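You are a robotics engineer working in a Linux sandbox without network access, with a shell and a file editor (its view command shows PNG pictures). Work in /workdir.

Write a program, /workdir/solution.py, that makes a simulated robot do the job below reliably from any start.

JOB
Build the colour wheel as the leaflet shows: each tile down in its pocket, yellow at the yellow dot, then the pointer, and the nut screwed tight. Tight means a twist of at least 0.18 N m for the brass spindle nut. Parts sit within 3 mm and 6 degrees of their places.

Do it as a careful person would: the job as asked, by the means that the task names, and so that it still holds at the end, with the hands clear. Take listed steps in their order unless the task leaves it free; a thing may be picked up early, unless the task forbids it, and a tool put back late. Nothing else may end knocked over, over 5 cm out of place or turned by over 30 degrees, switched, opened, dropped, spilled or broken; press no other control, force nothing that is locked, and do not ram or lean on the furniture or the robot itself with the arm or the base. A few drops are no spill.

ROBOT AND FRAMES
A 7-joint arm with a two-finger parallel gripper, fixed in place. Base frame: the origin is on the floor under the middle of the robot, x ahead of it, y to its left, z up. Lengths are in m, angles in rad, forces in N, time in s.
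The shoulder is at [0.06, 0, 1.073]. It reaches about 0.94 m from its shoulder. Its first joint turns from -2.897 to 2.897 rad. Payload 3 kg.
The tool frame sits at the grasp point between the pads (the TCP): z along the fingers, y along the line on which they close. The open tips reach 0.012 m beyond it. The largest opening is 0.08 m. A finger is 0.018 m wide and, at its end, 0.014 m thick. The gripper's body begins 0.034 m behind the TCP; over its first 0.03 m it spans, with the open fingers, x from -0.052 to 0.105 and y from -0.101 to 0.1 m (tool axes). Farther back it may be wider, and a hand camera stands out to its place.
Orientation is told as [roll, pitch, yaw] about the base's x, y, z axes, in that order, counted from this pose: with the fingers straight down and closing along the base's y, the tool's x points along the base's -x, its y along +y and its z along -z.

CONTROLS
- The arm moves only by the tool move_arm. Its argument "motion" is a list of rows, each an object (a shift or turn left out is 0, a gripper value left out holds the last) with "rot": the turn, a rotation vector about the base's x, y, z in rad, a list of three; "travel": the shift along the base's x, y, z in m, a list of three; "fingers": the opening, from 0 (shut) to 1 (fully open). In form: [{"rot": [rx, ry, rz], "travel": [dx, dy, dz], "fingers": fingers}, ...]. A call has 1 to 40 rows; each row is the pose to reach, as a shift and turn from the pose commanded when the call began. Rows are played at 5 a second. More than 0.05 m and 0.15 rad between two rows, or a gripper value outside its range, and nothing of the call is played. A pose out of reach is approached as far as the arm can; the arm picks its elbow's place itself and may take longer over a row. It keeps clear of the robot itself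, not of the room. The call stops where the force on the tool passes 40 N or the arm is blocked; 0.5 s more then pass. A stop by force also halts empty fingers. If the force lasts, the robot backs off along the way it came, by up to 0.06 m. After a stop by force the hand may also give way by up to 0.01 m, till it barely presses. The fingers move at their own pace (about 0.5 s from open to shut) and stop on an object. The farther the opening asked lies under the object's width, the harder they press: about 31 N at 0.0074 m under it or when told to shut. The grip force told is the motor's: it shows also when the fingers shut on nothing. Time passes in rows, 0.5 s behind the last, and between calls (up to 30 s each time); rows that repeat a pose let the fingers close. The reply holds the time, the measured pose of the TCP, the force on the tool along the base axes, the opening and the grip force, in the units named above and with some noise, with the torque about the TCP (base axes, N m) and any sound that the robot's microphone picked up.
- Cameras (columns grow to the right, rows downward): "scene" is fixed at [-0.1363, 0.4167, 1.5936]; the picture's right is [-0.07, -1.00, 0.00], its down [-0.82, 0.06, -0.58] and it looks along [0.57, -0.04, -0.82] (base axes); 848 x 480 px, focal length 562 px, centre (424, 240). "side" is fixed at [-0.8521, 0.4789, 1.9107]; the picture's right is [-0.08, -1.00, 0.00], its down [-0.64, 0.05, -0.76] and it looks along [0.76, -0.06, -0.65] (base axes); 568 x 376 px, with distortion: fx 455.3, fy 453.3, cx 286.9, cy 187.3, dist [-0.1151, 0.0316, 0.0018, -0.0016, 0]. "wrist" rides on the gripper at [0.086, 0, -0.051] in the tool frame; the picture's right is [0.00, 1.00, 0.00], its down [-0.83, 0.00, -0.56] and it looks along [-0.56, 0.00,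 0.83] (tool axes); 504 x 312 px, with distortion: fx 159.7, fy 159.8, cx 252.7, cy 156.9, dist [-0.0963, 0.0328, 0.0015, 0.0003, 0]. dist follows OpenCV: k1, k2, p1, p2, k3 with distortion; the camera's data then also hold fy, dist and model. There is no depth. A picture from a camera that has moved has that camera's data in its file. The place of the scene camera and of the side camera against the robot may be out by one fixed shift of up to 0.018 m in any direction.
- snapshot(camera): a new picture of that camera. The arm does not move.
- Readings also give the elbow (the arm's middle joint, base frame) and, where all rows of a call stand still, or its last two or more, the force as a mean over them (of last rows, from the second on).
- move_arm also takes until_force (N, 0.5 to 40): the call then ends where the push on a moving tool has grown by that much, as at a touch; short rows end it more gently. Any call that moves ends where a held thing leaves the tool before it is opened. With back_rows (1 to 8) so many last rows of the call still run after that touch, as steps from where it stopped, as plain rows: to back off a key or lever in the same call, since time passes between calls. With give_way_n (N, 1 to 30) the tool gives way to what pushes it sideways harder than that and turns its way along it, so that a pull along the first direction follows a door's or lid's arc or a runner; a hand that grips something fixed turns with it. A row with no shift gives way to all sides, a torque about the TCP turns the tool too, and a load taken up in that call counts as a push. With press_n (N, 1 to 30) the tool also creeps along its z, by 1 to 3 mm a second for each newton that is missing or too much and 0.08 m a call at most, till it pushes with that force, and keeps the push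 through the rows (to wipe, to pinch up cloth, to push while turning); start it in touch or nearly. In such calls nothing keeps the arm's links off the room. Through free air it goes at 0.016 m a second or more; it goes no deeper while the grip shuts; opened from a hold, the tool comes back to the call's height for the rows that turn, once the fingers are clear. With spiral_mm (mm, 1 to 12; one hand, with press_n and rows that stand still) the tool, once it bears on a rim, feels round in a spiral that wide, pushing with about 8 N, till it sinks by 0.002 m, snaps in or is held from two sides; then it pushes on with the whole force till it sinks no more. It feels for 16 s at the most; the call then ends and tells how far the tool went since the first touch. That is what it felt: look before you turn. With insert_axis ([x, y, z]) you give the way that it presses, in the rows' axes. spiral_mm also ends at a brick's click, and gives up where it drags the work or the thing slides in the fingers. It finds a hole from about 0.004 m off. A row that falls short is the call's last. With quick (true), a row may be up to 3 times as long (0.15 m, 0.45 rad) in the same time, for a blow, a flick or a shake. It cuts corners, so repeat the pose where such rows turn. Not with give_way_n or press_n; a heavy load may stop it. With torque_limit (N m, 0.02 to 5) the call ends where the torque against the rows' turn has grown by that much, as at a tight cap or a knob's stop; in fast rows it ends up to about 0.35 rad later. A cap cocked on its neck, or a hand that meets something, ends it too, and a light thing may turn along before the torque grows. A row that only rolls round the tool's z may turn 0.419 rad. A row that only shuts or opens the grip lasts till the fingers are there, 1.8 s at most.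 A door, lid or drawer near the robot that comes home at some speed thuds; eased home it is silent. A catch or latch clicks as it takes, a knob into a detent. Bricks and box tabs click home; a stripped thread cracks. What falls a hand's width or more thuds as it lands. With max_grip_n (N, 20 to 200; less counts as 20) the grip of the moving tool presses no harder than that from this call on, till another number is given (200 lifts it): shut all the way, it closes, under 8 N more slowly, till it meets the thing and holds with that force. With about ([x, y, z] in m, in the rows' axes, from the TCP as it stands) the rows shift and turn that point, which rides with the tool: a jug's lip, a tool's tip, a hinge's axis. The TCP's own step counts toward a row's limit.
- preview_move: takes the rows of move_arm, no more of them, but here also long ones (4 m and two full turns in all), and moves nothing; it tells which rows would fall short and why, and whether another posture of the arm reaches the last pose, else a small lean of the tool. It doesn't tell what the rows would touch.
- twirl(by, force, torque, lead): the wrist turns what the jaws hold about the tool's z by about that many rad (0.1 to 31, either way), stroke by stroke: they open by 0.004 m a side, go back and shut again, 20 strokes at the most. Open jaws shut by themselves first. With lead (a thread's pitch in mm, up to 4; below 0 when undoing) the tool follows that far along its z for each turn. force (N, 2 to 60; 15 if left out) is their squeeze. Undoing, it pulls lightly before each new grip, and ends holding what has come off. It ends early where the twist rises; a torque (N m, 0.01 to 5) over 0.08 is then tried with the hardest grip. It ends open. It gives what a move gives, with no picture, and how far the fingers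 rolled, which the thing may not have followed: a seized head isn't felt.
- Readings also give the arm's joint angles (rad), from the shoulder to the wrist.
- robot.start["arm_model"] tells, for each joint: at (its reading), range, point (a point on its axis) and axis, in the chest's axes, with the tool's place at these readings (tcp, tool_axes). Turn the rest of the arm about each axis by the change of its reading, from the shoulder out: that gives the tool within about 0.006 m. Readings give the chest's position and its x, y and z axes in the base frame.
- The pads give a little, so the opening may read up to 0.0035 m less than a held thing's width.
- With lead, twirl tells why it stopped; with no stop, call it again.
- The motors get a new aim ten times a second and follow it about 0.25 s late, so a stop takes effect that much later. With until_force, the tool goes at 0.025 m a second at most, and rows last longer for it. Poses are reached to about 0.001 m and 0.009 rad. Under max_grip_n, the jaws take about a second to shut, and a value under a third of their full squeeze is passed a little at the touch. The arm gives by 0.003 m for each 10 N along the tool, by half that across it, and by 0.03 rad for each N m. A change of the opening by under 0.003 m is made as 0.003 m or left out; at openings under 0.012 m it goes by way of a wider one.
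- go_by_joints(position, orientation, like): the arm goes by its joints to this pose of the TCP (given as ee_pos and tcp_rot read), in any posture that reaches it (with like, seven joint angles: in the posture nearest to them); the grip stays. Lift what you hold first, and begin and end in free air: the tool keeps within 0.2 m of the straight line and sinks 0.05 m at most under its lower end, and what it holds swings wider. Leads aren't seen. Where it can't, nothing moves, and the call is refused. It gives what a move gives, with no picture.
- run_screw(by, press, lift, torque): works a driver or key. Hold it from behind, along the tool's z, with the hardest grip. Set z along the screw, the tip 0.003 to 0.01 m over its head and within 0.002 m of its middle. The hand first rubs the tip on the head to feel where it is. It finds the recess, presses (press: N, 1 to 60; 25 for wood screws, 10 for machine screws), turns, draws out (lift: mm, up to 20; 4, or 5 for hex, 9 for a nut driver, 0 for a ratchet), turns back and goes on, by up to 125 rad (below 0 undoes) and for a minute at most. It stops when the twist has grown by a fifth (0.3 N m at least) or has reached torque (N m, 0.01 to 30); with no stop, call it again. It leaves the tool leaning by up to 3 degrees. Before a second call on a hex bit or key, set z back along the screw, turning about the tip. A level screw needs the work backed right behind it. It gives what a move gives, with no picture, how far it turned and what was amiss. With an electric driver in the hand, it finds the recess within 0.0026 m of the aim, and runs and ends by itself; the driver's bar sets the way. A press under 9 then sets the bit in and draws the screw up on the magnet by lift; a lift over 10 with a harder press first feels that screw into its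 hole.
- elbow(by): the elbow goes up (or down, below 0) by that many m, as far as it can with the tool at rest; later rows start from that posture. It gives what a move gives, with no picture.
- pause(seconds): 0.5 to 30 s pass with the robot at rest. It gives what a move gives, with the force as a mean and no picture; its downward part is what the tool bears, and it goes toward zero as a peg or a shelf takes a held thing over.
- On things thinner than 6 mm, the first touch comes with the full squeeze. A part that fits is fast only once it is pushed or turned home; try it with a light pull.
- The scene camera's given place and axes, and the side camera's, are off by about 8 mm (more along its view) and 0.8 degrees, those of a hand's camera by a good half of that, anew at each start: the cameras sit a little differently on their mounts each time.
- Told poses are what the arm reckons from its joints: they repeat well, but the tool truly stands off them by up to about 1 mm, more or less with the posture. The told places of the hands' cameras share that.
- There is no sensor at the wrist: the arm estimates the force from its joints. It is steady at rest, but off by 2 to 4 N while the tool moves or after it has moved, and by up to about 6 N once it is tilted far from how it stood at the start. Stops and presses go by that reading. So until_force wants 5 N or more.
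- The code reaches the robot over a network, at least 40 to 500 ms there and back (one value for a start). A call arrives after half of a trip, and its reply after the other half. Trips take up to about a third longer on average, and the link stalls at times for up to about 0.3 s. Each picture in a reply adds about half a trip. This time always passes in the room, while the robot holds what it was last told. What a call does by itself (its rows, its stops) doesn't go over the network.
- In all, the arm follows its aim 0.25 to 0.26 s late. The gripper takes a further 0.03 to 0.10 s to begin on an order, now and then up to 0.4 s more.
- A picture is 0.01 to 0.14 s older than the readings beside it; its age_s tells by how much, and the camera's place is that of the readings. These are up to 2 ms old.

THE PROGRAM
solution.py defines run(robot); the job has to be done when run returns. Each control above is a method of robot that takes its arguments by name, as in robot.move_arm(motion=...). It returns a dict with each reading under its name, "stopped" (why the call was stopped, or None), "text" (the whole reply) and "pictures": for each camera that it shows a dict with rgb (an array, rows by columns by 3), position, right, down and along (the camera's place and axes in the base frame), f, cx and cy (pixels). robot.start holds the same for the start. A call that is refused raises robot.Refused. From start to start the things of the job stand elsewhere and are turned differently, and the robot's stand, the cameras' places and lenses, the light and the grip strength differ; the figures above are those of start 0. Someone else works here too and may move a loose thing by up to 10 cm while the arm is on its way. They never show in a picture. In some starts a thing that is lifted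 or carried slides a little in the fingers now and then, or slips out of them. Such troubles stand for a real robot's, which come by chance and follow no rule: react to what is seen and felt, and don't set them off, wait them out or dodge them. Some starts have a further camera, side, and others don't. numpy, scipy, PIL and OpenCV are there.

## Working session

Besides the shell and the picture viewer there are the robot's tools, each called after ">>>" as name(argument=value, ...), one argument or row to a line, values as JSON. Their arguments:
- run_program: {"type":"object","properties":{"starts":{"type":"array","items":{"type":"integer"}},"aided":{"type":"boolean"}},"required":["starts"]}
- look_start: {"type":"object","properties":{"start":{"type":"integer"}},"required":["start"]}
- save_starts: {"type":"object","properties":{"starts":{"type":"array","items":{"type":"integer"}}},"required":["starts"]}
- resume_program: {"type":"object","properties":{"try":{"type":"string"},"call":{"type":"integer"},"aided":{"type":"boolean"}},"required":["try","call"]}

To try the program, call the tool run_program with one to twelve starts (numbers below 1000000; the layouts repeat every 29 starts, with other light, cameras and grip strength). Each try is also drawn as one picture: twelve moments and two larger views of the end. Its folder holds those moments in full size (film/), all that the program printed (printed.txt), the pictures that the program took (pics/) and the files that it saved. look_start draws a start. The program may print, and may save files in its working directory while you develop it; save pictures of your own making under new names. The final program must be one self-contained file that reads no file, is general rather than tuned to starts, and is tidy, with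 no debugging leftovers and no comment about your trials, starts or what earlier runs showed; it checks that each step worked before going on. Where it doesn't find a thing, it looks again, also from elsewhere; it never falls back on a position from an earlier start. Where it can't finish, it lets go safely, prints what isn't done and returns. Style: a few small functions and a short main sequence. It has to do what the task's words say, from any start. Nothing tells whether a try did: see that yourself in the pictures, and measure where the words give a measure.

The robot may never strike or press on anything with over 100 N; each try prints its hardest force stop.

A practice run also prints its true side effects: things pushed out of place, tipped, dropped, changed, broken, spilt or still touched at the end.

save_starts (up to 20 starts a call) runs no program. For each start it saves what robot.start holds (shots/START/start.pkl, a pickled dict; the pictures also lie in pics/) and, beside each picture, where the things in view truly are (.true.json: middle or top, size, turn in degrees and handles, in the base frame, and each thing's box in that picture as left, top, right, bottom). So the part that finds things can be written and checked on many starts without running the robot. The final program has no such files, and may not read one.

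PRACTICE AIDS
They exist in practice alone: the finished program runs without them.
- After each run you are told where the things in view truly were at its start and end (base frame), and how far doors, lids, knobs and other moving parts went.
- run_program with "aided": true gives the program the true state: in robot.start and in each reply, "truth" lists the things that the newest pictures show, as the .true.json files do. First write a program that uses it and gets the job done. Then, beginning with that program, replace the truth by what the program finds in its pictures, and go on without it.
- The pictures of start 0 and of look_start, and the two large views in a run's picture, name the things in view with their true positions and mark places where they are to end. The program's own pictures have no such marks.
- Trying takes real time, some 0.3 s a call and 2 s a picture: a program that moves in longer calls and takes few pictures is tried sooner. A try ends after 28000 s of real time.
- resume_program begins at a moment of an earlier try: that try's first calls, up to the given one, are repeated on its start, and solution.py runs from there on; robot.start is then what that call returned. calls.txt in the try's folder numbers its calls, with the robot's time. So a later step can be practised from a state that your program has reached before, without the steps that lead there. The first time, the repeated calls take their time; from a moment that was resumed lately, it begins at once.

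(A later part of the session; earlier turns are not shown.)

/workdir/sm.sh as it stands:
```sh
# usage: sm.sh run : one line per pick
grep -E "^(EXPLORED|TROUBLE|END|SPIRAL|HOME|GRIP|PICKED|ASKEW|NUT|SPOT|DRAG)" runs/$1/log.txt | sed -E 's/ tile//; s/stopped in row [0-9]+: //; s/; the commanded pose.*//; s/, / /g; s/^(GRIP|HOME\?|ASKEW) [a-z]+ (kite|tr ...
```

>>> run_program(
  starts=[0,5,10,12,13,14,15,16],
)

```text
start 0: the program ran to its end; ended at 844 s after 441 calls; force stops 0; side effects: none; picture: runs/018_start0/film.png
truly, at the start (base frame, m): yellow ring tile middle [0.25, 0.498, 0.754], turned -63.0 degrees; amber ring tile middle [0.416, 0.53, 0.754], turned -36.0 degrees; orange ring tile middle [0.188, 0.42, 0.754], turned -37.0 degrees; vermilion ring tile middle [0.367, 0.467, 0.754], turned -53.0 degrees; red ring tile middle [0.268, 0.689, 0.754], turned -167.0 degrees; magenta ring tile middle [0.304, 0.437, 0.754], turned -50.0 degrees; violet ring tile middle [0.235, 0.6, 0.754], turned -39.0 degrees; indigo ring tile middle [0.247, 0.369, 0.754], turned 44.0 degrees; blue ring tile middle [0.499, 0.744, 0.754], turned -132.0 degrees; teal ring tile middle [0.189, 0.547, 0.754], turned -40.0 degrees; green ring tile middle [0.13, 0.492, 0.754], turned -160.0 degrees; lime ring tile middle [0.327, 0.58, 0.754], turned -98.0 degrees; yellow kite tile middle [0.59, 0.17, 0.754], turned 140.0 degrees; orange triangle tile middle [0.699, 0.131, 0.754], turned -71.0 degrees; red kite tile middle [0.651, 0.259, 0.754], turned -57.0 degrees; violet triangle tile middle [0.598, -0.025, 0.754], turned -33.0 degrees
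truly, at the end (base frame, m): yellow ring tile middle [0.532, 0.391, 0.776], turned -45.0 degrees; amber ring tile middle [0.557, 0.35, 0.776], turned -74.0 degrees; orange ring tile middle [0.557, 0.302, 0.776], turned -104.0 degrees; vermilion ring tile middle [0.534, 0.26, 0.776], turned -135.0 degrees; red ring tile middle [0.493, 0.236, 0.776], turned -165.0 degrees; magenta ring tile middle [0.445, 0.235, 0.776], turned 166.0 degrees; violet ring tile middle [0.404, 0.259, 0.776], turned 136.0 degrees; indigo ring tile middle [0.379, 0.3, 0.776], turned 106.0 degrees; blue ring tile middle [0.379, 0.348, 0.776], turned 76.0 degrees; teal ring tile middle [0.402, 0.389, 0.776], turned 46.0 degrees; green ring tile middle [0.443, 0.413, 0.776], turned 16.0 degrees; lime ring tile middle [0.491, 0.414, 0.776], turned -14.0 degrees; yellow kite tile middle [0.493, 0.351, 0.776], turned -44.0 degrees; orange triangle tile middle [0.519, 0.312, 0.776], turned -104.0 degrees; red kite tile middle [0.477, 0.29, 0.776], turned -164.0 degrees; violet triangle tile middle [0.431, 0.287, 0.776], turned 136.0 degrees
the indigo ring tile does not seem to sit right; trying again
The colour wheel is built and the nut is tight.

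start 5: the program ran to its end; ended at 909 s after 448 calls; force stops 0; side effects: none; picture: runs/018_start5/film.png
truly, at the start (base frame, m): yellow ring tile middle [0.546, 0.119, 0.754], turned -115.0 degrees; amber ring tile middle [0.616, 0.015, 0.754], turned -88.0 degrees; orange ring tile middle [0.44, 0.114, 0.754], turned 45.0 degrees; vermilion ring tile middle [0.549, 0.036, 0.754], turned -95.0 degrees; red ring tile middle [0.79, 0.135, 0.754], turned 57.0 degrees; magenta ring tile middle [0.468, 0.028, 0.754], turned -156.0 degrees; violet ring tile middle [0.657, 0.322, 0.754], turned 95.0 degrees; indigo ring tile middle [0.383, 0.044, 0.754], turned -4.0 degrees; blue ring tile middle [0.638, 0.126, 0.754], turned -110.0 degrees; teal ring tile middle [0.433, 0.218, 0.754], turned 69.0 degrees; green ring tile middle [0.491, 0.313, 0.754], turned 179.0 degrees; lime ring tile middle [0.641, 0.217, 0.754], turned 158.0 degrees; yellow kite tile middle [0.496, -0.326, 0.754], turned 10.0 degrees; orange triangle tile middle [0.59, -0.48, 0.754], turned -109.0 degrees; red kite tile middle [0.583, -0.338, 0.754], turned -82.0 degrees; violet triangle tile middle [0.39, -0.439, 0.754], turned 82.0 degrees
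truly, at the end (base frame, m): yellow ring tile middle [0.611, -0.15, 0.776], turned -90.0 degrees; amber ring tile middle [0.6, -0.196, 0.776], turned -121.0 degrees; orange ring tile middle [0.566, -0.23, 0.776], turned -150.0 degrees; vermilion ring tile middle [0.52, -0.242, 0.776], turned -180.0 degrees; red ring tile middle [0.474, -0.23, 0.776], turned 150.0 degrees; magenta ring tile middle [0.44, -0.196, 0.776], turned 120.0 degrees; violet ring tile middle [0.428, -0.15, 0.776], turned 90.0 degrees; indigo ring tile middle [0.44, -0.104, 0.776], turned 60.0 degrees; blue ring tile middle [0.473, -0.07, 0.776], turned 30.0 degrees; teal ring tile middle [0.52, -0.058, 0.776], turned 0.0 degrees; green ring tile middle [0.566, -0.07, 0.776], turned -30.0 degrees; lime ring tile middle [0.599, -0.104, 0.776], turned -61.0 degrees; yellow kite tile middle [0.556, -0.15, 0.776], turned -90.0 degrees; orange triangle tile middle [0.546, -0.196, 0.776], turned -150.0 degrees; red kite tile middle [0.502, -0.181, 0.776], turned 150.0 degrees; violet triangle tile middle [0.467, -0.15, 0.776], turned 90.0 degrees
The colour wheel is built and the nut is tight.

start 10: the program ran to its end; ended at 896 s after 444 calls; force stops 0; side effects: none; picture: runs/018_start10/film.png
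truly, at the start (base frame, m): yellow ring tile middle [0.225, 0.541, 0.754], turned -133.0 degrees; amber ring tile middle [0.402, 0.538, 0.754], turned -41.0 degrees; orange ring tile middle [0.183, 0.421, 0.754], turned 110.0 degrees; vermilion ring tile middle [0.362, 0.49, 0.754], turned -61.0 degrees; red ring tile middle [0.454, 0.781, 0.754], turned -148.0 degrees; magenta ring tile middle [0.286, 0.468, 0.754], turned -63.0 degrees; violet ring tile middle [0.307, 0.697, 0.754], turned 109.0 degrees; indigo ring tile middle [0.261, 0.367, 0.754], turned -92.0 degrees; blue ring tile middle [0.42, 0.671, 0.754], turned -25.0 degrees; teal ring tile middle [0.203, 0.631, 0.754], turned 64.0 degrees; green ring tile middle [0.133, 0.499, 0.754], turned -103.0 degrees; lime ring tile middle [0.298, 0.578, 0.754], turned 62.0 degrees; yellow kite tile middle [0.594, 0.168, 0.754], turned -64.0 degrees; orange triangle tile middle [0.707, 0.115, 0.754], turned -43.0 degrees; red kite tile middle [0.653, 0.249, 0.754], turned -57.0 degrees; violet triangle tile middle [0.582, 0.022, 0.754], turned 14.0 degrees
truly, at the end (base frame, m): yellow ring tile middle [0.537, 0.396, 0.776], turned -45.0 degrees; amber ring tile middle [0.562, 0.355, 0.776], turned -76.0 degrees; orange ring tile middle [0.562, 0.307, 0.776], turned -106.0 degrees; vermilion ring tile middle [0.538, 0.265, 0.776], turned -136.0 degrees; red ring tile middle [0.496, 0.243, 0.776], turned -165.0 degrees; magenta ring tile middle [0.449, 0.242, 0.776], turned 165.0 degrees; violet ring tile middle [0.407, 0.266, 0.776], turned 135.0 degrees; indigo ring tile middle [0.384, 0.308, 0.776], turned 105.0 degrees; blue ring tile middle [0.384, 0.355, 0.776], turned 75.0 degrees; teal ring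 tile middle [0.408, 0.397, 0.776], turned 45.0 degrees; green ring tile middle [0.45, 0.42, 0.776], turned 15.0 degrees; lime ring tile middle [0.497, 0.42, 0.776], turned -16.0 degrees; yellow kite tile middle [0.498, 0.357, 0.776], turned -45.0 degrees; orange triangle tile middle [0.524, 0.317, 0.776], turned -105.0 degrees; red kite tile middle [0.482, 0.296, 0.776], turned -165.0 degrees; violet triangle tile middle [0.436, 0.294, 0.776], turned 135.0 degrees
The colour wheel is built and the nut is tight.

start 12: the program ran to its end; ended at 953 s after 478 calls; force stops 0; side effects: none; picture: runs/018_start12/film.png
truly, at the start (base frame, m): yellow ring tile middle [0.348, 0.533, 0.754], turned -139.0 degrees; amber ring tile middle [0.497, 0.585, 0.754], turned -50.0 degrees; orange ring tile middle [0.279, 0.486, 0.754], turned 66.0 degrees; vermilion ring tile middle [0.443, 0.534, 0.754], turned -52.0 degrees; red ring tile middle [0.408, 0.786, 0.754], turned -65.0 degrees; magenta ring tile middle [0.407, 0.461, 0.754], turned -34.0 degrees; violet ring tile middle [0.315, 0.676, 0.754], turned 58.0 degrees; indigo ring tile middle [0.326, 0.424, 0.754], turned -51.0 degrees; blue ring tile middle [0.517, 0.701, 0.754], turned -134.0 degrees; teal ring tile middle [0.244, 0.55, 0.754], turned -43.0 degrees; green ring tile middle [0.224, 0.644, 0.754], turned -75.0 degrees; lime ring tile middle [0.435, 0.644, 0.754], turned -84.0 degrees; yellow kite tile middle [0.672, 0.223, 0.754], turned -42.0 degrees; orange triangle tile middle [0.786, 0.163, 0.754], turned -43.0 degrees; red kite tile middle [0.741, 0.277, 0.754], turned -45.0 degrees; violet triangle tile middle [0.716, 0.022, 0.754], turned -31.0 degrees
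truly, at the end (base frame, m): yellow ring tile middle [0.643, 0.431, 0.776], turned -45.0 degrees; amber ring tile middle [0.667, 0.389, 0.776], turned -76.0 degrees; orange ring tile middle [0.666, 0.342, 0.776], turned -106.0 degrees; vermilion ring tile middle [0.643, 0.3, 0.776], turned -136.0 degrees; red ring tile middle [0.601, 0.277, 0.776], turned -166.0 degrees; magenta ring tile middle [0.553, 0.277, 0.776], turned 166.0 degrees; violet ring tile middle [0.512, 0.301, 0.776], turned 136.0 degrees; indigo ring tile middle [0.489, 0.343, 0.776], turned 104.0 degrees; blue ring tile middle [0.49, 0.391, 0.776], turned 75.0 degrees; teal ring tile middle [0.514, 0.432, 0.776], turned 44.0 degrees; green ring tile middle [0.555, 0.455, 0.776], turned 15.0 degrees; lime ring tile middle [0.603, 0.454, 0.776], turned -15.0 degrees; yellow kite tile middle [0.604, 0.392, 0.776], turned -46.0 degrees; orange triangle tile middle [0.629, 0.351, 0.776], turned -105.0 degrees; red kite tile middle [0.587, 0.332, 0.776], turned -166.0 degrees; violet triangle tile middle [0.541, 0.329, 0.776], turned 135.0 degrees
the fingers shut to 0.0 mm, which is not the nut; trying again
The colour wheel is built and the nut is tight.

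start 13: the program ran to its end; ended at 1018 s after 530 calls; force stops 0; side effects: none; picture: runs/018_start13/film.png
truly, at the start (base frame, m): yellow ring tile middle [0.185, 0.531, 0.754], turned -48.0 degrees; amber ring tile middle [0.369, 0.581, 0.754], turned -36.0 degrees; orange ring tile middle [0.108, 0.503, 0.754], turned 57.0 degrees; vermilion ring tile middle [0.309, 0.54, 0.754], turned 27.0 degrees; red ring tile middle [0.357, 0.822, 0.754], turned -10.0 degrees; magenta ring tile middle [0.283, 0.464, 0.754], turned -50.0 degrees; violet ring tile middle [0.221, 0.765, 0.754], turned -127.0 degrees; indigo ring tile middle [0.225, 0.41, 0.754], turned 3.0 degrees; blue ring tile middle [0.306, 0.737, 0.754], turned 22.0 degrees; teal ring tile middle [0.178, 0.677, 0.754], turned -127.0 degrees; green ring tile middle [0.075, 0.625, 0.754], turned 120.0 degrees; lime ring tile middle [0.243, 0.608, 0.754], turned -122.0 degrees; yellow kite tile middle [0.549, 0.237, 0.754], turned -52.0 degrees; orange triangle tile middle [0.693, 0.146, 0.754], turned -23.0 degrees; red kite tile middle [0.651, 0.235, 0.754], turned -45.0 degrees; violet triangle tile middle [0.591, 0.018, 0.754], turned -75.0 degrees
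truly, at the end (base frame, m): yellow ring tile middle [0.502, 0.429, 0.776], turned -46.0 degrees; amber ring tile middle [0.526, 0.387, 0.776], turned -75.0 degrees; orange ring tile middle [0.525, 0.339, 0.776], turned -105.0 degrees; vermilion ring tile middle [0.501, 0.298, 0.776], turned -135.0 degrees; red ring tile middle [0.46, 0.275, 0.776], turned -165.0 degrees; magenta ring tile middle [0.413, 0.276, 0.776], turned 165.0 degrees; violet ring tile middle [0.372, 0.299, 0.776], turned 135.0 degrees; indigo ring tile middle [0.348, 0.34, 0.776], turned 105.0 degrees; blue ring tile middle [0.348, 0.389, 0.776], turned 75.0 degrees; teal ring tile middle [0.372, 0.43, 0.776], turned 45.0 degrees; green ring tile middle [0.413, 0.454, 0.776], turned 15.0 degrees; lime ring tile middle [0.461, 0.453, 0.776], turned -16.0 degrees; yellow kite tile middle [0.462, 0.39, 0.776], turned -45.0 degrees; orange triangle tile middle [0.488, 0.351, 0.776], turned -105.0 degrees; red kite tile middle [0.446, 0.33, 0.776], turned -165.0 degrees; violet triangle tile middle [0.4, 0.327, 0.776], turned 135.0 degrees
the arm did not get there (stopped in row 4: the held thing left the tool; the commanded pose is now the measured one); trying again
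the hand met something on its way down to the green ring tile; trying again
the nut has shifted in the fingers; trying again
The colour wheel is built and the nut is tight.

start 14: the program ran to its end; ended at 844 s after 437 calls; force stops 0; side effects: none; picture: runs/018_start14/film.png
truly, at the start (base frame, m): yellow ring tile middle [0.248, 0.422, 0.754], turned -53.0 degrees; amber ring tile middle [0.388, 0.464, 0.754], turned -45.0 degrees; orange ring tile middle [0.18, 0.358, 0.754], turned -41.0 degrees; vermilion ring tile middle [0.362, 0.412, 0.754], turned -49.0 degrees; red ring tile middle [0.423, 0.651, 0.754], turned -24.0 degrees; magenta ring tile middle [0.305, 0.359, 0.754], turned 42.0 degrees; violet ring tile middle [0.195, 0.594, 0.754], turned 64.0 degrees; indigo ring tile middle [0.253, 0.291, 0.754], turned 105.0 degrees; blue ring tile middle [0.365, 0.573, 0.754], turned 108.0 degrees; teal ring tile middle [0.156, 0.499, 0.754], turned -89.0 degrees; green ring tile middle [0.122, 0.422, 0.754], turned 130.0 degrees; lime ring tile middle [0.246, 0.528, 0.754], turned -133.0 degrees; yellow kite tile middle [0.596, 0.094, 0.754], turned -16.0 degrees; orange triangle tile middle [0.698, 0.037, 0.754], turned -49.0 degrees; red kite tile middle [0.661, 0.153, 0.754], turned -56.0 degrees; violet triangle tile middle [0.601, -0.054, 0.754], turned -44.0 degrees
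truly, at the end (base frame, m): yellow ring tile middle [0.537, 0.328, 0.776], turned -45.0 degrees; amber ring tile middle [0.561, 0.287, 0.776], turned -75.0 degrees; orange ring tile middle [0.561, 0.239, 0.776], turned -105.0 degrees; vermilion ring tile middle [0.537, 0.198, 0.776], turned -135.0 degrees; red ring tile middle [0.496, 0.174, 0.776], turned -165.0 degrees; magenta ring tile middle [0.449, 0.174, 0.776], turned 165.0 degrees; violet ring tile middle [0.407, 0.197, 0.776], turned 135.0 degrees; indigo ring tile middle [0.383, 0.239, 0.776], turned 105.0 degrees; blue ring tile middle [0.383, 0.286, 0.776], turned 75.0 degrees; teal ring tile middle [0.408, 0.328, 0.776], turned 45.0 degrees; green ring tile middle [0.449, 0.351, 0.776], turned 15.0 degrees; lime ring tile middle [0.497, 0.352, 0.776], turned -15.0 degrees; yellow kite tile middle [0.498, 0.287, 0.776], turned -45.0 degrees; orange triangle tile middle [0.523, 0.248, 0.776], turned -105.0 degrees; red kite tile middle [0.482, 0.228, 0.776], turned -165.0 degrees; violet triangle tile middle [0.435, 0.225, 0.776], turned 135.0 degrees
The colour wheel is built and the nut is tight.

start 15: the program ran to its end; ended at 885 s after 468 calls; force stops 0; side effects: none; picture: runs/018_start15/film.png
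truly, at the start (base frame, m): yellow ring tile middle [0.638, 0.216, 0.754], turned -94.0 degrees; amber ring tile middle [0.768, 0.116, 0.754], turned -82.0 degrees; orange ring tile middle [0.535, 0.224, 0.754], turned -73.0 degrees; vermilion ring tile middle [0.697, 0.127, 0.754], turned -97.0 degrees; red ring tile middle [0.841, 0.412, 0.754], turned 179.0 degrees; magenta ring tile middle [0.61, 0.123, 0.754], turned -110.0 degrees; violet ring tile middle [0.78, 0.239, 0.754], turned -94.0 degrees; indigo ring tile middle [0.534, 0.134, 0.754], turned -177.0 degrees; blue ring tile middle [0.875, 0.215, 0.754], turned 17.0 degrees; teal ring tile middle [0.676, 0.306, 0.754], turned 148.0 degrees; green ring tile middle [0.563, 0.329, 0.754], turned 161.0 degrees; lime ring tile middle [0.705, 0.206, 0.754], turned -115.0 degrees; yellow kite tile middle [0.653, -0.226, 0.754], turned -76.0 degrees; orange triangle tile middle [0.669, -0.328, 0.754], turned -98.0 degrees; red kite tile middle [0.761, -0.215, 0.754], turned 2.0 degrees; violet triangle tile middle [0.533, -0.366, 0.754], turned -106.0 degrees
truly, at the end (base frame, m): yellow ring tile middle [0.762, -0.049, 0.776], turned -90.0 degrees; amber ring tile middle [0.75, -0.095, 0.776], turned -120.0 degrees; orange ring tile middle [0.716, -0.129, 0.776], turned -150.0 degrees; vermilion ring tile middle [0.67, -0.141, 0.776], turned -180.0 degrees; red ring tile middle [0.624, -0.129, 0.776], turned 150.0 degrees; magenta ring tile middle [0.59, -0.096, 0.776], turned 121.0 degrees; violet ring tile middle [0.578, -0.05, 0.776], turned 90.0 degrees; indigo ring tile middle [0.59, -0.004, 0.776], turned 60.0 degrees; blue ring tile middle [0.624, 0.03, 0.776], turned 30.0 degrees; teal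 ring tile middle [0.67, 0.043, 0.776], turned 0.0 degrees; green ring tile middle [0.716, 0.03, 0.776], turned -30.0 degrees; lime ring tile middle [0.75, -0.003, 0.776], turned -60.0 degrees; yellow kite tile middle [0.706, -0.05, 0.776], turned -90.0 degrees; orange triangle tile middle [0.696, -0.096, 0.776], turned -150.0 degrees; red kite tile middle [0.652, -0.081, 0.776], turned 150.0 degrees; violet triangle tile middle [0.617, -0.05, 0.776], turned 90.0 degrees
the red kite tile has shifted in the fingers; trying again
the blue ring tile is no longer where it was; trying again
The colour wheel is built and the nut is tight.

start 16: the program ran to its end; ended at 1114 s after 534 calls; force stops 0; side effects: none; picture: runs/018_start16/film.png
truly, at the start (base frame, m): yellow ring tile middle [0.318, 0.478, 0.754], turned -61.0 degrees; amber ring tile middle [0.487, 0.54, 0.754], turned -50.0 degrees; orange ring tile middle [0.246, 0.442, 0.754], turned -5.0 degrees; vermilion ring tile middle [0.436, 0.489, 0.754], turned -64.0 degrees; red ring tile middle [0.301, 0.722, 0.754], turned 51.0 degrees; magenta ring tile middle [0.387, 0.433, 0.754], turned -59.0 degrees; violet ring tile middle [0.304, 0.599, 0.754], turned 81.0 degrees; indigo ring tile middle [0.329, 0.359, 0.754], turned -50.0 degrees; blue ring tile middle [0.462, 0.631, 0.754], turned 9.0 degrees; teal ring tile middle [0.203, 0.534, 0.754], turned 139.0 degrees; green ring tile middle [0.194, 0.624, 0.754], turned -49.0 degrees; lime ring tile middle [0.368, 0.546, 0.754], turned -47.0 degrees; yellow kite tile middle [0.69, 0.203, 0.754], turned -30.0 degrees; orange triangle tile middle [0.78, 0.139, 0.754], turned 120.0 degrees; red kite tile middle [0.741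, 0.261, 0.754], turned 49.0 degrees; violet triangle tile middle [0.665, 0.029, 0.754], turned 123.0 degrees
truly, at the end (base frame, m): yellow ring tile middle [0.607, 0.395, 0.776], turned -45.0 degrees; amber ring tile middle [0.632, 0.354, 0.776], turned -76.0 degrees; orange ring tile middle [0.632, 0.305, 0.776], turned -105.0 degrees; vermilion ring tile middle [0.608, 0.265, 0.776], turned -135.0 degrees; red ring tile middle [0.567, 0.241, 0.776], turned -165.0 degrees; magenta ring tile middle [0.52, 0.24, 0.776], turned 166.0 degrees; violet ring tile middle [0.479, 0.263, 0.776], turned 135.0 degrees; indigo ring tile middle [0.454, 0.305, 0.776], turned 106.0 degrees; blue ring tile middle [0.454, 0.353, 0.776], turned 75.0 degrees; teal ring tile middle [0.478, 0.394, 0.776], turned 46.0 degrees; green ring tile middle [0.518, 0.419, 0.776], turned 15.0 degrees; lime ring tile middle [0.566, 0.419, 0.776], turned -15.0 degrees; yellow kite tile middle [0.568, 0.354, 0.776], turned -45.0 degrees; orange triangle tile middle [0.595, 0.316, 0.776], turned -105.0 degrees; red kite tile middle [0.553, 0.295, 0.776], turned -164.0 degrees; violet triangle tile middle [0.506, 0.291, 0.776], turned 135.0 degrees
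the arm did not get there (out of reach); trying again
the arm did not get there (out of reach); trying again
the arm did not get there (out of reach); trying again
the arm did not get there (out of reach); trying again
the hand met something on its way down to the green ring tile; trying again
the pointer has moved; trying again
the pointer is no longer where it was; trying again
the pointer does not seem to sit right; trying again
The colour wheel is built and the nut is tight.
```

```bash
cd /workdir; for r in 0 5 10 12 13 14 15 16; do echo "== $r"; sh sm.sh 018_start$r 520 | grep -E "TROUBLE|SPIRAL|NUT|END|EXPL"; done
```

```text
== 0
EXPLORED tray [474.4 332.6 740.9] [0.0 0.0 45.1] mount [-1.1 -0.8 7.7] [-0.0 -0.1 -0.5] missing [] 135.2s | 
PICKED green ring [320.0 0.0] 0 w=0.0129 | GRIP 0.88 [0.2 0.1 -0.3] [-0.0 -0.1 0.4] | SPIRAL ok | HOME? Y 0.79 [0.1 -0.1 -0.4] [-0.0 1.1 -0.2] | 
PICKED violet ring [190.0 0.0] 0 w=0.0129 | GRIP 0.64 [-0.2 0.1 0.0] [0.0 1.1 0.2] | SPIRAL ok | HOME? Y 0.79 [0.1 0.1 0.1] [-0.3 -0.6 -0.2] | 
PICKED red ring [200.0 0.0] 0 w=0.0125 | GRIP 0.96 [1.6 -0.1 -0.7] [0.0 -0.3 0.1] | SPIRAL ok | HOME? Y 0.90 [0.1 0.2 0.3] [0.4 -1.1 0.3] | 
PICKED indigo ring [0.0 0.0] 0 w=0.0112 | GRIP 0.96 [1.3 1.7 2.6] [-0.0 -0.5 0.9] | SPIRAL None | HOME? N 0.88 [0.0 0.8 -0.8] [0.1 0.3 1.1] | TROUBLE the indigo ring does not seem to sit right | HOME? Y 0.93 [0.3 1.7 0.3] [1.8 0.1 0.8] | 
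PICKED lime ring [0.0 0.0] 0 w=0.0116 | GRIP 0.93 [1.7 -0.4 -0.7] [-0.0 -0.0 -0.1] | SPIRAL ok | HOME? Y 0.90 [0.1 -0.5 -0.0] [-0.3 1.2 -0.2] | 
PICKED amber ring [0.0 0.0] 0 w=0.0112 | GRIP 0.96 [0.7 -0.4 -0.8] [0.0 -1.1 -0.3] | SPIRAL ok | HOME? Y 0.97 [0.4 -0.3 0.1] [-1.1 -0.1 -0.4] | HOME? Y 0.81 [0.5 -0.3 -0.6] [-0.0 0.6 -0.0] | HOME? Y 0.74 [-0.5 0.3 -0.3] [-0.3 0.5 -0.8] | HOME? Y 0.73 [-0.2 -0.2 -0.4] [1.4 0.6 -0.6] | HOME? Y 0.87 [0.6 0.3 -1.0] [0.3 0.7 0.5] | HOME? Y 0.82 [0.1 0.1 -0.9] [1.0 0.3 0.8] | HOME? Y 0.88 [-0.2 -0.4 -0.4] [1.4 0.9 0.6] | HOME? Y 0.77 [0.9 -0.0 0.2] [-0.3 -1.8 0.7] | HOME? Y 0.89 [0.1 0.3 -0.9] [-0.3 0.2 0.3] | HOME? Y 0.
PICKED nut [60.0 0.0] 0 w=0.0281 | GRIP nut 0.94 [0.8 0.3 0.7] [-0.0 -0.0 2.2] | SPIRAL ok | NUT twist 0.05 z=0.8302 | NUT twist 0.00 z=0.8262 | NUT twist 0.31 z=0.8259 | HOME? nut Y 0.81 [0.0 -0.2 -0.4] [-0.4 -0.4 0.5] | END real 792s cpu 196s | 
== 5
EXPLORED tray [520.9 -149.5 740.2] [0.0 0.0 -0.1] mount [-4.0 -5.7 -13.4] [-0.0 -0.1 -0.4] missing [] 35.5s | 
PICKED orange ring [40.0 0.0] 0 w=0.0129 | GRIP 0.66 [-0.2 -0.0 -0.3] [0.0 1.3 0.8] | SPIRAL ok | HOME? Y 0.80 [0.2 -0.0 -0.1] [0.1 -0.2 0.4] | 
PICKED yellow ring [20.0 0.0] 0 w=0.0126 | GRIP 0.85 [0.3 0.3 -1.2] [-0.0 -0.4 0.2] | SPIRAL ok | HOME? Y 0.86 [-0.0 0.6 -0.5] [0.2 0.2 0.6] | 
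PICKED teal ring [0.0 0.0] 0 w=0.0112 | GRIP 0.50 [-0.3 -0.4 -0.3] [-0.0 -0.3 0.5] | SPIRAL ok | HOME? Y 0.88 [0.1 -0.2 -0.8] [-0.2 0.2 0.2] | 
PICKED amber ring [0.0 0.0] 0 w=0.0112 | GRIP 0.77 [0.6 0.7 -0.8] [-0.0 -0.4 -0.5] | SPIRAL ok | HOME? Y 0.85 [0.1 -0.3 0.0] [-0.5 -0.1 -0.4] | 
PICKED lime ring [0.0 0.0] 0 w=0.0112 | GRIP 0.88 [-0.5 0.1 1.3] [0.0 -1.0 -0.6] | SPIRAL ok | HOME? Y 0.96 [-0.4 -0.1 -0.4] [0.6 0.0 -0.3] | HOME? Y 0.91 [0.2 0.4 -0.3] [-0.3 0.5 0.2] | HOME? Y 0.78 [-0.4 -0.2 -0.2] [-0.1 0.3 0.5] | HOME? Y 0.82 [-0.1 -0.0 -0.2] [-0.2 0.5 -0.2] | HOME? Y 0.78 [-0.0 -0.2 -0.6] [0.1 0.5 0.5] | HOME? Y 0.75 [-0.8 0.4 0.1] [-0.5 0.9 -1.2] | HOME? Y 0.88 [0.1 -0.4 -0.1] [0.3 1.6 0.5] | HOME? Y 0.78 [0.1 0.7 0.4] [-0.5 -2.0 0.8] | HOME? Y 0.69 [-0.2 0.5 -0.0] [0.3 0.8 0.3] | HOME? Y 0.9
PICKED nut [30.0 0.0] 0 w=0.0292 | GRIP nut 0.97 [0.2 -0.1 -0.0] [-0.0 -0.2 -1.3] | NUT twist -0.09 z=0.8297 | NUT twist -0.14 z=0.8277 | NUT twist 0.31 z=0.8268 | HOME? nut Y 0.88 [-0.2 0.0 -0.4] [-0.1 0.3 0.6] | END real 689s cpu 95s | 
== 10
EXPLORED tray [473.4 332.7 740.4] [0.0 0.0 45.0] mount [-4.7 0.3 3.2] [0.3 0.3 0.5] missing [] 36.9s | 
PICKED lime ring [0.0 0.0] 0 w=0.011 | GRIP 0.81 [-0.3 0.0 -0.6] [-0.0 -0.1 -1.1] | SPIRAL ok | HOME? Y 0.84 [0.4 -0.3 -0.9] [-0.3 1.3 -1.0] | 
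PICKED teal ring [0.0 0.0] 0 w=0.011 | GRIP 0.87 [0.4 -1.0 -0.7] [0.0 -0.5 -0.1] | SPIRAL ok | HOME? Y 0.90 [0.4 -0.6 -0.5] [0.2 0.4 -0.1] | HOME? Y 0.80 [0.4 0.4 -0.0] [0.2 1.3 0.3] | HOME? Y 0.62 [-0.4 -0.0 0.2] [-0.2 1.4 0.4] | HOME? Y 0.85 [-0.4 -0.1 0.2] [-0.2 1.1 -0.5] | HOME? Y 0.80 [0.4 0.2 -0.5] [-0.3 1.5 0.1] | HOME? Y 0.90 [-0.1 -0.1 -0.8] [0.0 1.5 0.1] | HOME? Y 0.85 [0.5 0.4 -0.7] [0.2 2.5 0.4] | HOME? Y 0.91 [0.0 0.6 0.2] [-0.2 -1.0 0.2] | HOME? Y 0.88 [-0.0 0.7 -0.5] [0.2 1.0 0.5] | HOME? Y 0.79 [-0.
PICKED nut [60.0 0.0] 0 w=0.0274 | GRIP nut 0.85 [0.8 0.2 -0.8] [-0.0 -0.4 1.7] | NUT twist 0.06 z=0.8322 | NUT twist 0.01 z=0.8319 | NUT twist 0.31 z=0.8318 | HOME? nut Y 0.91 [0.1 0.0 0.1] [-0.2 -0.5 0.8] | END real 638s cpu 81s | 
== 12
EXPLORED tray [580.0 366.6 740.7] [0.0 0.0 44.9] mount [2.1 0.2 -5.3] [-0.4 -0.1 -0.2] missing [] 36.2s | 
PICKED orange triangle [10.0 0.0] 0 w=0.0127 | GRIP 0.78 [0.4 0.7 -0.3] [-0.0 0.2 0.1] | SPIRAL ok | HOME? Y 0.93 [0.4 -0.4 -1.2] [0.7 0.6 1.0] | 
PICKED magenta ring [180.0 0.0] 0 w=0.0112 | GRIP 0.64 [-0.6 0.0 -0.0] [-0.0 1.3 2.4] | SPIRAL ok | HOME? Y 0.74 [0.3 0.6 0.1] [0.8 -0.6 1.5] | 
PICKED lime ring [0.0 0.0] 0 w=0.0112 | GRIP 0.91 [0.6 0.5 -0.8] [-0.0 -0.8 -0.5] | SPIRAL ok | HOME? Y 0.94 [-0.1 0.0 -0.7] [0.1 -0.1 0.3] | HOME? Y 0.85 [0.5 0.3 -0.2] [0.0 0.6 -0.0] | HOME? Y 0.73 [-0.5 0.1 -0.1] [-1.6 0.5 0.1] | HOME? Y 0.78 [-0.5 -0.1 0.0] [0.5 1.0 -0.6] | HOME? Y 0.78 [0.1 -0.3 -0.5] [-0.5 0.3 0.1] | HOME? Y 0.88 [-1.5 0.3 1.5] [0.5 0.3 0.1] | HOME? Y 0.87 [0.3 -0.2 -0.5] [0.2 0.8 0.1] | HOME? Y 0.84 [0.3 0.0 -0.0] [-0.5 -0.5 0.4] | HOME? Y 0.80 [0.1 0.1 -0.3] [0.3 0.8 0.5] | HOME? Y 0.85 [0.
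PICKED pointer [340.0 0.0] 0 w=0.0205 | GRIP pointer 0.64 [1.0 0.7 -1.1] [-0.0 -0.3 0.1] | HOME? pointer Y 0.79 [-0.3 -0.8 0.6] [-0.6 0.5 -0.6] | TROUBLE the fingers shut to 0.0 mm which is not the nut | 
PICKED nut [30.0 0.0] 0 w=0.0281 | GRIP nut 0.97 [-0.1 0.5 -0.8] [-0.0 -0.1 0.2] | NUT twist -0.01 z=0.8308 | NUT twist -0.03 z=0.8285 | NUT twist 0.31 z=0.8277 | HOME? nut Y 0.91 [0.0 -0.1 0.0] [-0.1 -0.1 0.9] | END real 727s cpu 94s | 
== 13
EXPLORED tray [438.9 367.2 740.9] [0.0 0.0 45.0] mount [0.5 0.1 1.1] [-0.2 0.0 -0.1] missing [] 34.5s | 
PICKED yellow kite [0.0 0.0] 0 w=0.0127 | GRIP 0.74 [0.5 -0.3 -0.4] [0.0 -0.5 0.2] | SPIRAL ok | HOME? Y 0.93 [0.2 0.5 -0.3] [-0.3 1.0 -1.0] | 
PICKED violet triangle [170.0 0.0] 0 w=0.013 | GRIP 0.75 [-0.4 -0.0 -0.7] [0.0 0.1 -0.4] | SPIRAL ok | HOME? Y 0.76 [-0.0 0.6 -0.3] [-0.2 -1.6 0.1] | 
PICKED orange triangle [10.0 0.0] 0 w=0.013 | GRIP 0.92 [0.9 0.5 -0.6] [-0.0 -0.6 0.0] | SPIRAL ok | HOME? Y 0.87 [0.3 0.2 -0.6] [0.2 0.5 0.1] | 
PICKED yellow ring [20.0 0.0] 0 w=0.0127 | GRIP 0.75 [0.4 -0.6 -0.3] [0.0 -0.1 0.2] | HOME? Y 0.86 [-0.1 -0.2 -0.3] [-0.4 0.5 -0.6] | TROUBLE the arm did not get there (the held thing left the tool | TROUBLE the hand met something on its way down to the green ring | 
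PICKED green ring [30.0 0.0] 0 w=0.0132 | GRIP 0.80 [0.7 0.2 -0.2] [0.0 0.0 0.1] | SPIRAL ok | HOME? Y 0.79 [0.5 0.3 -0.2] [-0.4 1.2 0.1] | 
PICKED magenta ring [180.0 0.0] 0 w=0.0113 | GRIP 0.79 [0.4 -0.1 -0.9] [0.0 2.0 0.2] | SPIRAL ok | HOME? Y 0.92 [0.2 1.1 0.4] [0.3 -1.3 0.4] | 
PICKED nut [60.0 0.0] 0 w=0.0274 | GRIP nut 0.00 [0.0 0.0 0.0] [-0.0 0.0 -0.0] | TROUBLE the nut has shifted in the fingers | SPOT [497.5 224.5 740.9] [0.0 0.0 27.9] 0.4s | 
PICKED nut [90.0 0.0] 0 w=0.0293 | GRIP nut 0.94 [0.7 -0.0 -0.2] [0.0 0.1 1.3] | NUT twist -0.03 z=0.8306 | NUT twist 0.15 z=0.8276 | NUT twist -0.07 z=0.8270 | NUT twist 0.31 z=0.8270 | HOME? nut Y 0.93 [-0.0 0.1 0.2] [0.1 -0.4 0.7] | END real 750s cpu 105s | 
== 14
EXPLORED tray [474.1 262.2 741.2] [0.0 0.0 45.1] mount [4.4 -0.5 -0.1] [-0.3 0.1 -0.5] missing [] 36.3s | 
PICKED yellow kite [0.0 0.0] 0 w=0.0124 | GRIP 0.64 [-0.5 0.5 -0.1] [-0.0 1.3 0.3] | SPIRAL None | HOME? Y 0.94 [-0.2 -0.6 -0.2] [1.0 -1.1 0.3] | 
PICKED orange triangle [10.0 0.0] 0 w=0.013 | GRIP 0.93 [1.3 0.4 -1.0] [-0.0 -1.5 -0.7] | SPIRAL ok | HOME? Y 0.94 [0.3 -0.3 -0.8] [0.8 0.1 0.2] | 
PICKED orange ring [40.0 0.0] 0 w=0.013 | GRIP 0.68 [0.4 0.2 -0.3] [0.0 0.7 -0.3] | SPIRAL ok | HOME? Y 0.80 [0.0 -0.1 -0.7] [1.0 -0.5 0.1] | 
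PICKED yellow ring [20.0 0.0] 0 w=0.0126 | GRIP 0.85 [1.0 -0.3 -0.6] [-0.0 -0.5 0.5] | SPIRAL ok | HOME? Y 0.91 [-0.3 0.4 -0.5] [-0.1 -0.5 -0.4] | 
PICKED violet ring [190.0 0.0] 0 w=0.013 | GRIP 0.67 [0.2 0.7 -0.7] [-0.0 -0.3 0.9] | SPIRAL ok | HOME? Y 0.88 [0.2 0.0 -0.6] [-0.3 -0.3 0.0] | 
PICKED red ring [30.0 0.0] 0 w=0.013 | GRIP 0.97 [0.8 -0.7 -1.5] [-0.0 -0.9 0.2] | SPIRAL ok | HOME? Y 0.91 [-0.5 0.3 -0.4] [0.1 0.1 -0.4] | 
PICKED nut [30.0 0.0] 0 w=0.0293 | GRIP nut 0.89 [0.5 0.4 -0.1] [-0.0 -0.6 1.3] | SPIRAL ok | NUT twist 0.00 z=0.8306 | NUT twist -0.18 z=0.8271 | NUT twist 0.31 z=0.8258 | HOME? nut Y 0.85 [-0.3 -0.0 -0.3] [-0.3 -0.8 -0.4] | END real 658s cpu 79s | 
== 15
EXPLORED tray [670.4 -50.0 740.1] [0.0 0.0 0.0] mount [1.3 2.3 4.1] [0.1 -0.4 -0.2] missing [] 34.8s | 
PICKED red kite [230.0 0.0] -0.028 w=0.0127 | GRIP 0.32 [0.0 0.0 0.0] [0.0 0.0 -0.0] | TROUBLE the red kite has shifted in the fingers | SPOT [629.8 -209.9 740.1] [0.0 0.0 -132.9] 1.0s | 
PICKED orange triangle [10.0 0.0] 0 w=0.0132 | GRIP 0.84 [1.4 0.5 -0.0] [-0.0 -0.5 0.0] | SPIRAL ok | HOME? Y 0.87 [0.5 -0.3 -0.8] [0.6 0.4 0.6] | 
PICKED green ring [320.0 0.0] 0 w=0.0132 | GRIP 0.89 [-0.2 0.1 -0.2] [-0.0 -0.1 -0.3] | SPIRAL ok | HOME? Y 0.86 [-0.0 -0.8 -0.8] [-0.1 1.2 -0.4] | 
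PICKED yellow ring [20.0 0.0] 0 w=0.0127 | GRIP 0.75 [-0.5 -0.1 0.3] [0.0 2.0 -0.0] | SPIRAL ok | HOME? Y 0.89 [0.1 0.1 0.0] [-0.6 0.6 -0.5] | 
PICKED violet ring [330.0 0.0] 0 w=0.0132 | GRIP 0.95 [0.1 -0.1 -0.2] [-0.0 -0.0 0.8] | HOME? Y 0.94 [-0.1 -0.6 -0.8] [0.5 -0.1 0.7] | TROUBLE the blue ring is no longer where it was | 
PICKED red ring [180.0 0.0] 0 w=0.0127 | GRIP 0.94 [0.4 0.2 -0.0] [-0.0 -0.2 0.1] | SPIRAL ok | HOME? Y 0.85 [0.0 -0.4 0.4] [0.9 -1.8 -0.1] | 
PICKED magenta ring [180.0 0.0] 0 w=0.0116 | GRIP 0.71 [1.5 0.2 0.3] [-0.0 1.2 0.7] | SPIRAL ok | HOME? Y 0.63 [0.7 -0.1 1.4] [0.3 -1.4 1.0] | 
PICKED vermilion ring [0.0 0.0] 0 w=0.0116 | GRIP 0.92 [0.5 0.3 -1.1] [-0.0 -1.1 0.5] | SPIRAL ok | HOME? Y 0.87 [-0.4 0.3 -0.3] [-0.3 -0.2 -0.2] | 
PICKED lime ring [0.0 0.0] 0 w=0.0116 | GRIP 0.97 [0.8 -0.1 -0.2] [-0.0 -1.1 -0.2] | SPIRAL ok | HOME? Y 0.93 [0.3 0.3 -0.1] [0.4 1.2 0.2] | 
PICKED nut [0.0 0.0] 0 w=0.0286 | GRIP nut 0.83 [0.5 -0.1 -0.1] [0.0 -0.1 0.4] | NUT twist 0.13 z=0.8305 | NUT twist 0.09 z=0.8278 | NUT twist 0.31 z=0.8279 | HOME? nut Y 0.79 [0.0 -0.0 -0.2] [-0.1 -0.3 0.6] | END real 657s cpu 95s | 
== 16
EXPLORED tray [545.7 332.3 740.5] [0.0 0.0 45.0] mount [-1.5 1.0 6.5] [-0.3 0.4 -0.1] missing [] 36.1s | 
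PICKED blue kite [0.0 0.0] 0 w=0.0126 | GRIP 0.88 [0.7 0.4 -0.5] [-0.0 -0.9 -0.0] | SPIRAL ok | HOME? Y 0.99 [0.0 -0.5 -0.7] [-0.4 0.2 -0.1] | 
PICKED yellow kite [0.0 0.0] 0 w=0.0126 | GRIP 0.62 [0.5 0.5 -0.5] [-0.0 -0.5 -0.6] | SPIRAL ok | HOME? Y 0.91 [0.0 -0.3 -0.7] [0.9 -0.5 -0.4] | 
PICKED orange ring [40.0 0.0] 0 w=0.0129 | GRIP 0.64 [-0.3 -0.6 -0.6] [0.0 1.7 0.3] | SPIRAL ok | HOME? Y 0.85 [0.4 -0.3 -0.1] [1.2 0.3 0.5] | 
PICKED yellow ring [20.0 0.0] 0 w=0.0122 | GRIP 0.56 [0.5 -0.1 -0.5] [0.0 -0.3 -0.2] | SPIRAL ok | HOME? Y 0.91 [-0.2 0.3 -0.0] [0.4 -0.2 -0.3] | TROUBLE the arm did not get there (out of reach) | TROUBLE the arm did not get there (out of reach) | TROUBLE the arm did not get there (out of reach) | TROUBLE the arm did not get there (out of reach) | 
PICKED blue ring [230.0 0.0] 0 w=0.0129 | GRIP 0.70 [1.5 0.7 -0.5] [-0.0 0.1 -0.4] | SPIRAL ok | HOME? Y 0.84 [-0.3 0.1 -0.1] [0.7 -0.1 -0.4] | 
PICKED red ring [10.0 0.0] 0 w=0.0129 | GRIP 0.98 [-1.4 0.2 -0.4] [0.0 -0.9 -0.2] | HOME? Y 0.94 [-0.2 0.2 -0.6] [0.1 0.1 0.0] | TROUBLE the hand met something on its way down to the green ring | 
PICKED teal ring [0.0 0.0] 0 w=0.0111 | GRIP 0.88 [0.9 0.6 -1.2] [-0.0 -0.9 0.9] | SPIRAL ok | HOME? Y 0.96 [0.1 -0.1 -0.6] [0.3 0.1 1.3] | 
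PICKED lime ring [0.0 0.0] 0 w=0.0115 | GRIP 0.96 [0.4 -0.3 -0.8] [-0.0 -0.9 -0.5] | SPIRAL ok | HOME? Y 0.99 [0.3 -0.1 -0.2] [-1.3 -0.1 -1.1] | 
PICKED amber ring [0.0 0.0] 0 w=0.0111 | GRIP 0.89 [0.7 -0.4 -0.9] [0.0 -0.9 -0.9] | SPIRAL ok | HOME? Y 0.78 [0.8 0.1 -0.4] [-0.0 -1.1 -0.3] | HOME? Y 0.80 [-0.4 -0.2 -0.1] [-0.1 0.6 -0.3] | HOME? Y 0.69 [-0.2 -0.0 -0.0] [-0.9 1.3 -0.9] | HOME? Y 0.77 [-0.3 -0.1 -0.1] [0.5 1.0 -0.6] | HOME? Y 0.82 [0.7 0.1 -0.7] [-0.3 1.6 -0.1] | HOME? Y 0.83 [0.6 0.1 -1.0] [-0.3 1.1 -0.5] | HOME? Y 0.87 [-0.1 -0.8 -0.5] [-0.2 2.0 -0.1] | HOME? Y 0.87 [-0.2 0.7 0.7] [-0.7 -0.9 0.7] | HOME? Y 0.90 [-0.2 0.1 -0.5] [0.0 1.5 0.1] | HO
PICKED pointer [90.0 30.0] 0 w=0.0211 | SPOT [804.2 169.6 740.5] [0.0 0.0 109.8] 1.0s | TROUBLE the pointer has moved | TROUBLE the pointer is no longer where it was | 
PICKED pointer [350.0 0.0] 0 w=0.0204 | GRIP pointer 0.51 [1.7 0.2 -1.5] [0.0 -1.1 -1.3] | SPIRAL ok | HOME? pointer N 0.26 [0.2 -0.3 0.7] [-1.1 0.3 -0.2] | TROUBLE the pointer does not seem to sit right | HOME? pointer N 0.36 [-0.2 -0.1 0.2] [-0.5 -1.4 -1.0] | ASKEW pointer [-0.8 -0.0 53.4] [-0.2 0.1 129.9] 13s | 
PICKED nut [30.0 0.0] 0 w=0.0274 | GRIP nut 0.87 [0.8 -0.3 -0.4] [0.0 -0.3 0.9] | NUT twist 0.02 z=0.8319 | NUT twist 0.02 z=0.8293 | NUT twist 0.31 z=0.8292 | HOME? nut Y 0.87 [-0.0 -0.2 -0.3] [-0.2 -0.6 0.2] | END real 772s cpu 104s | 
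```

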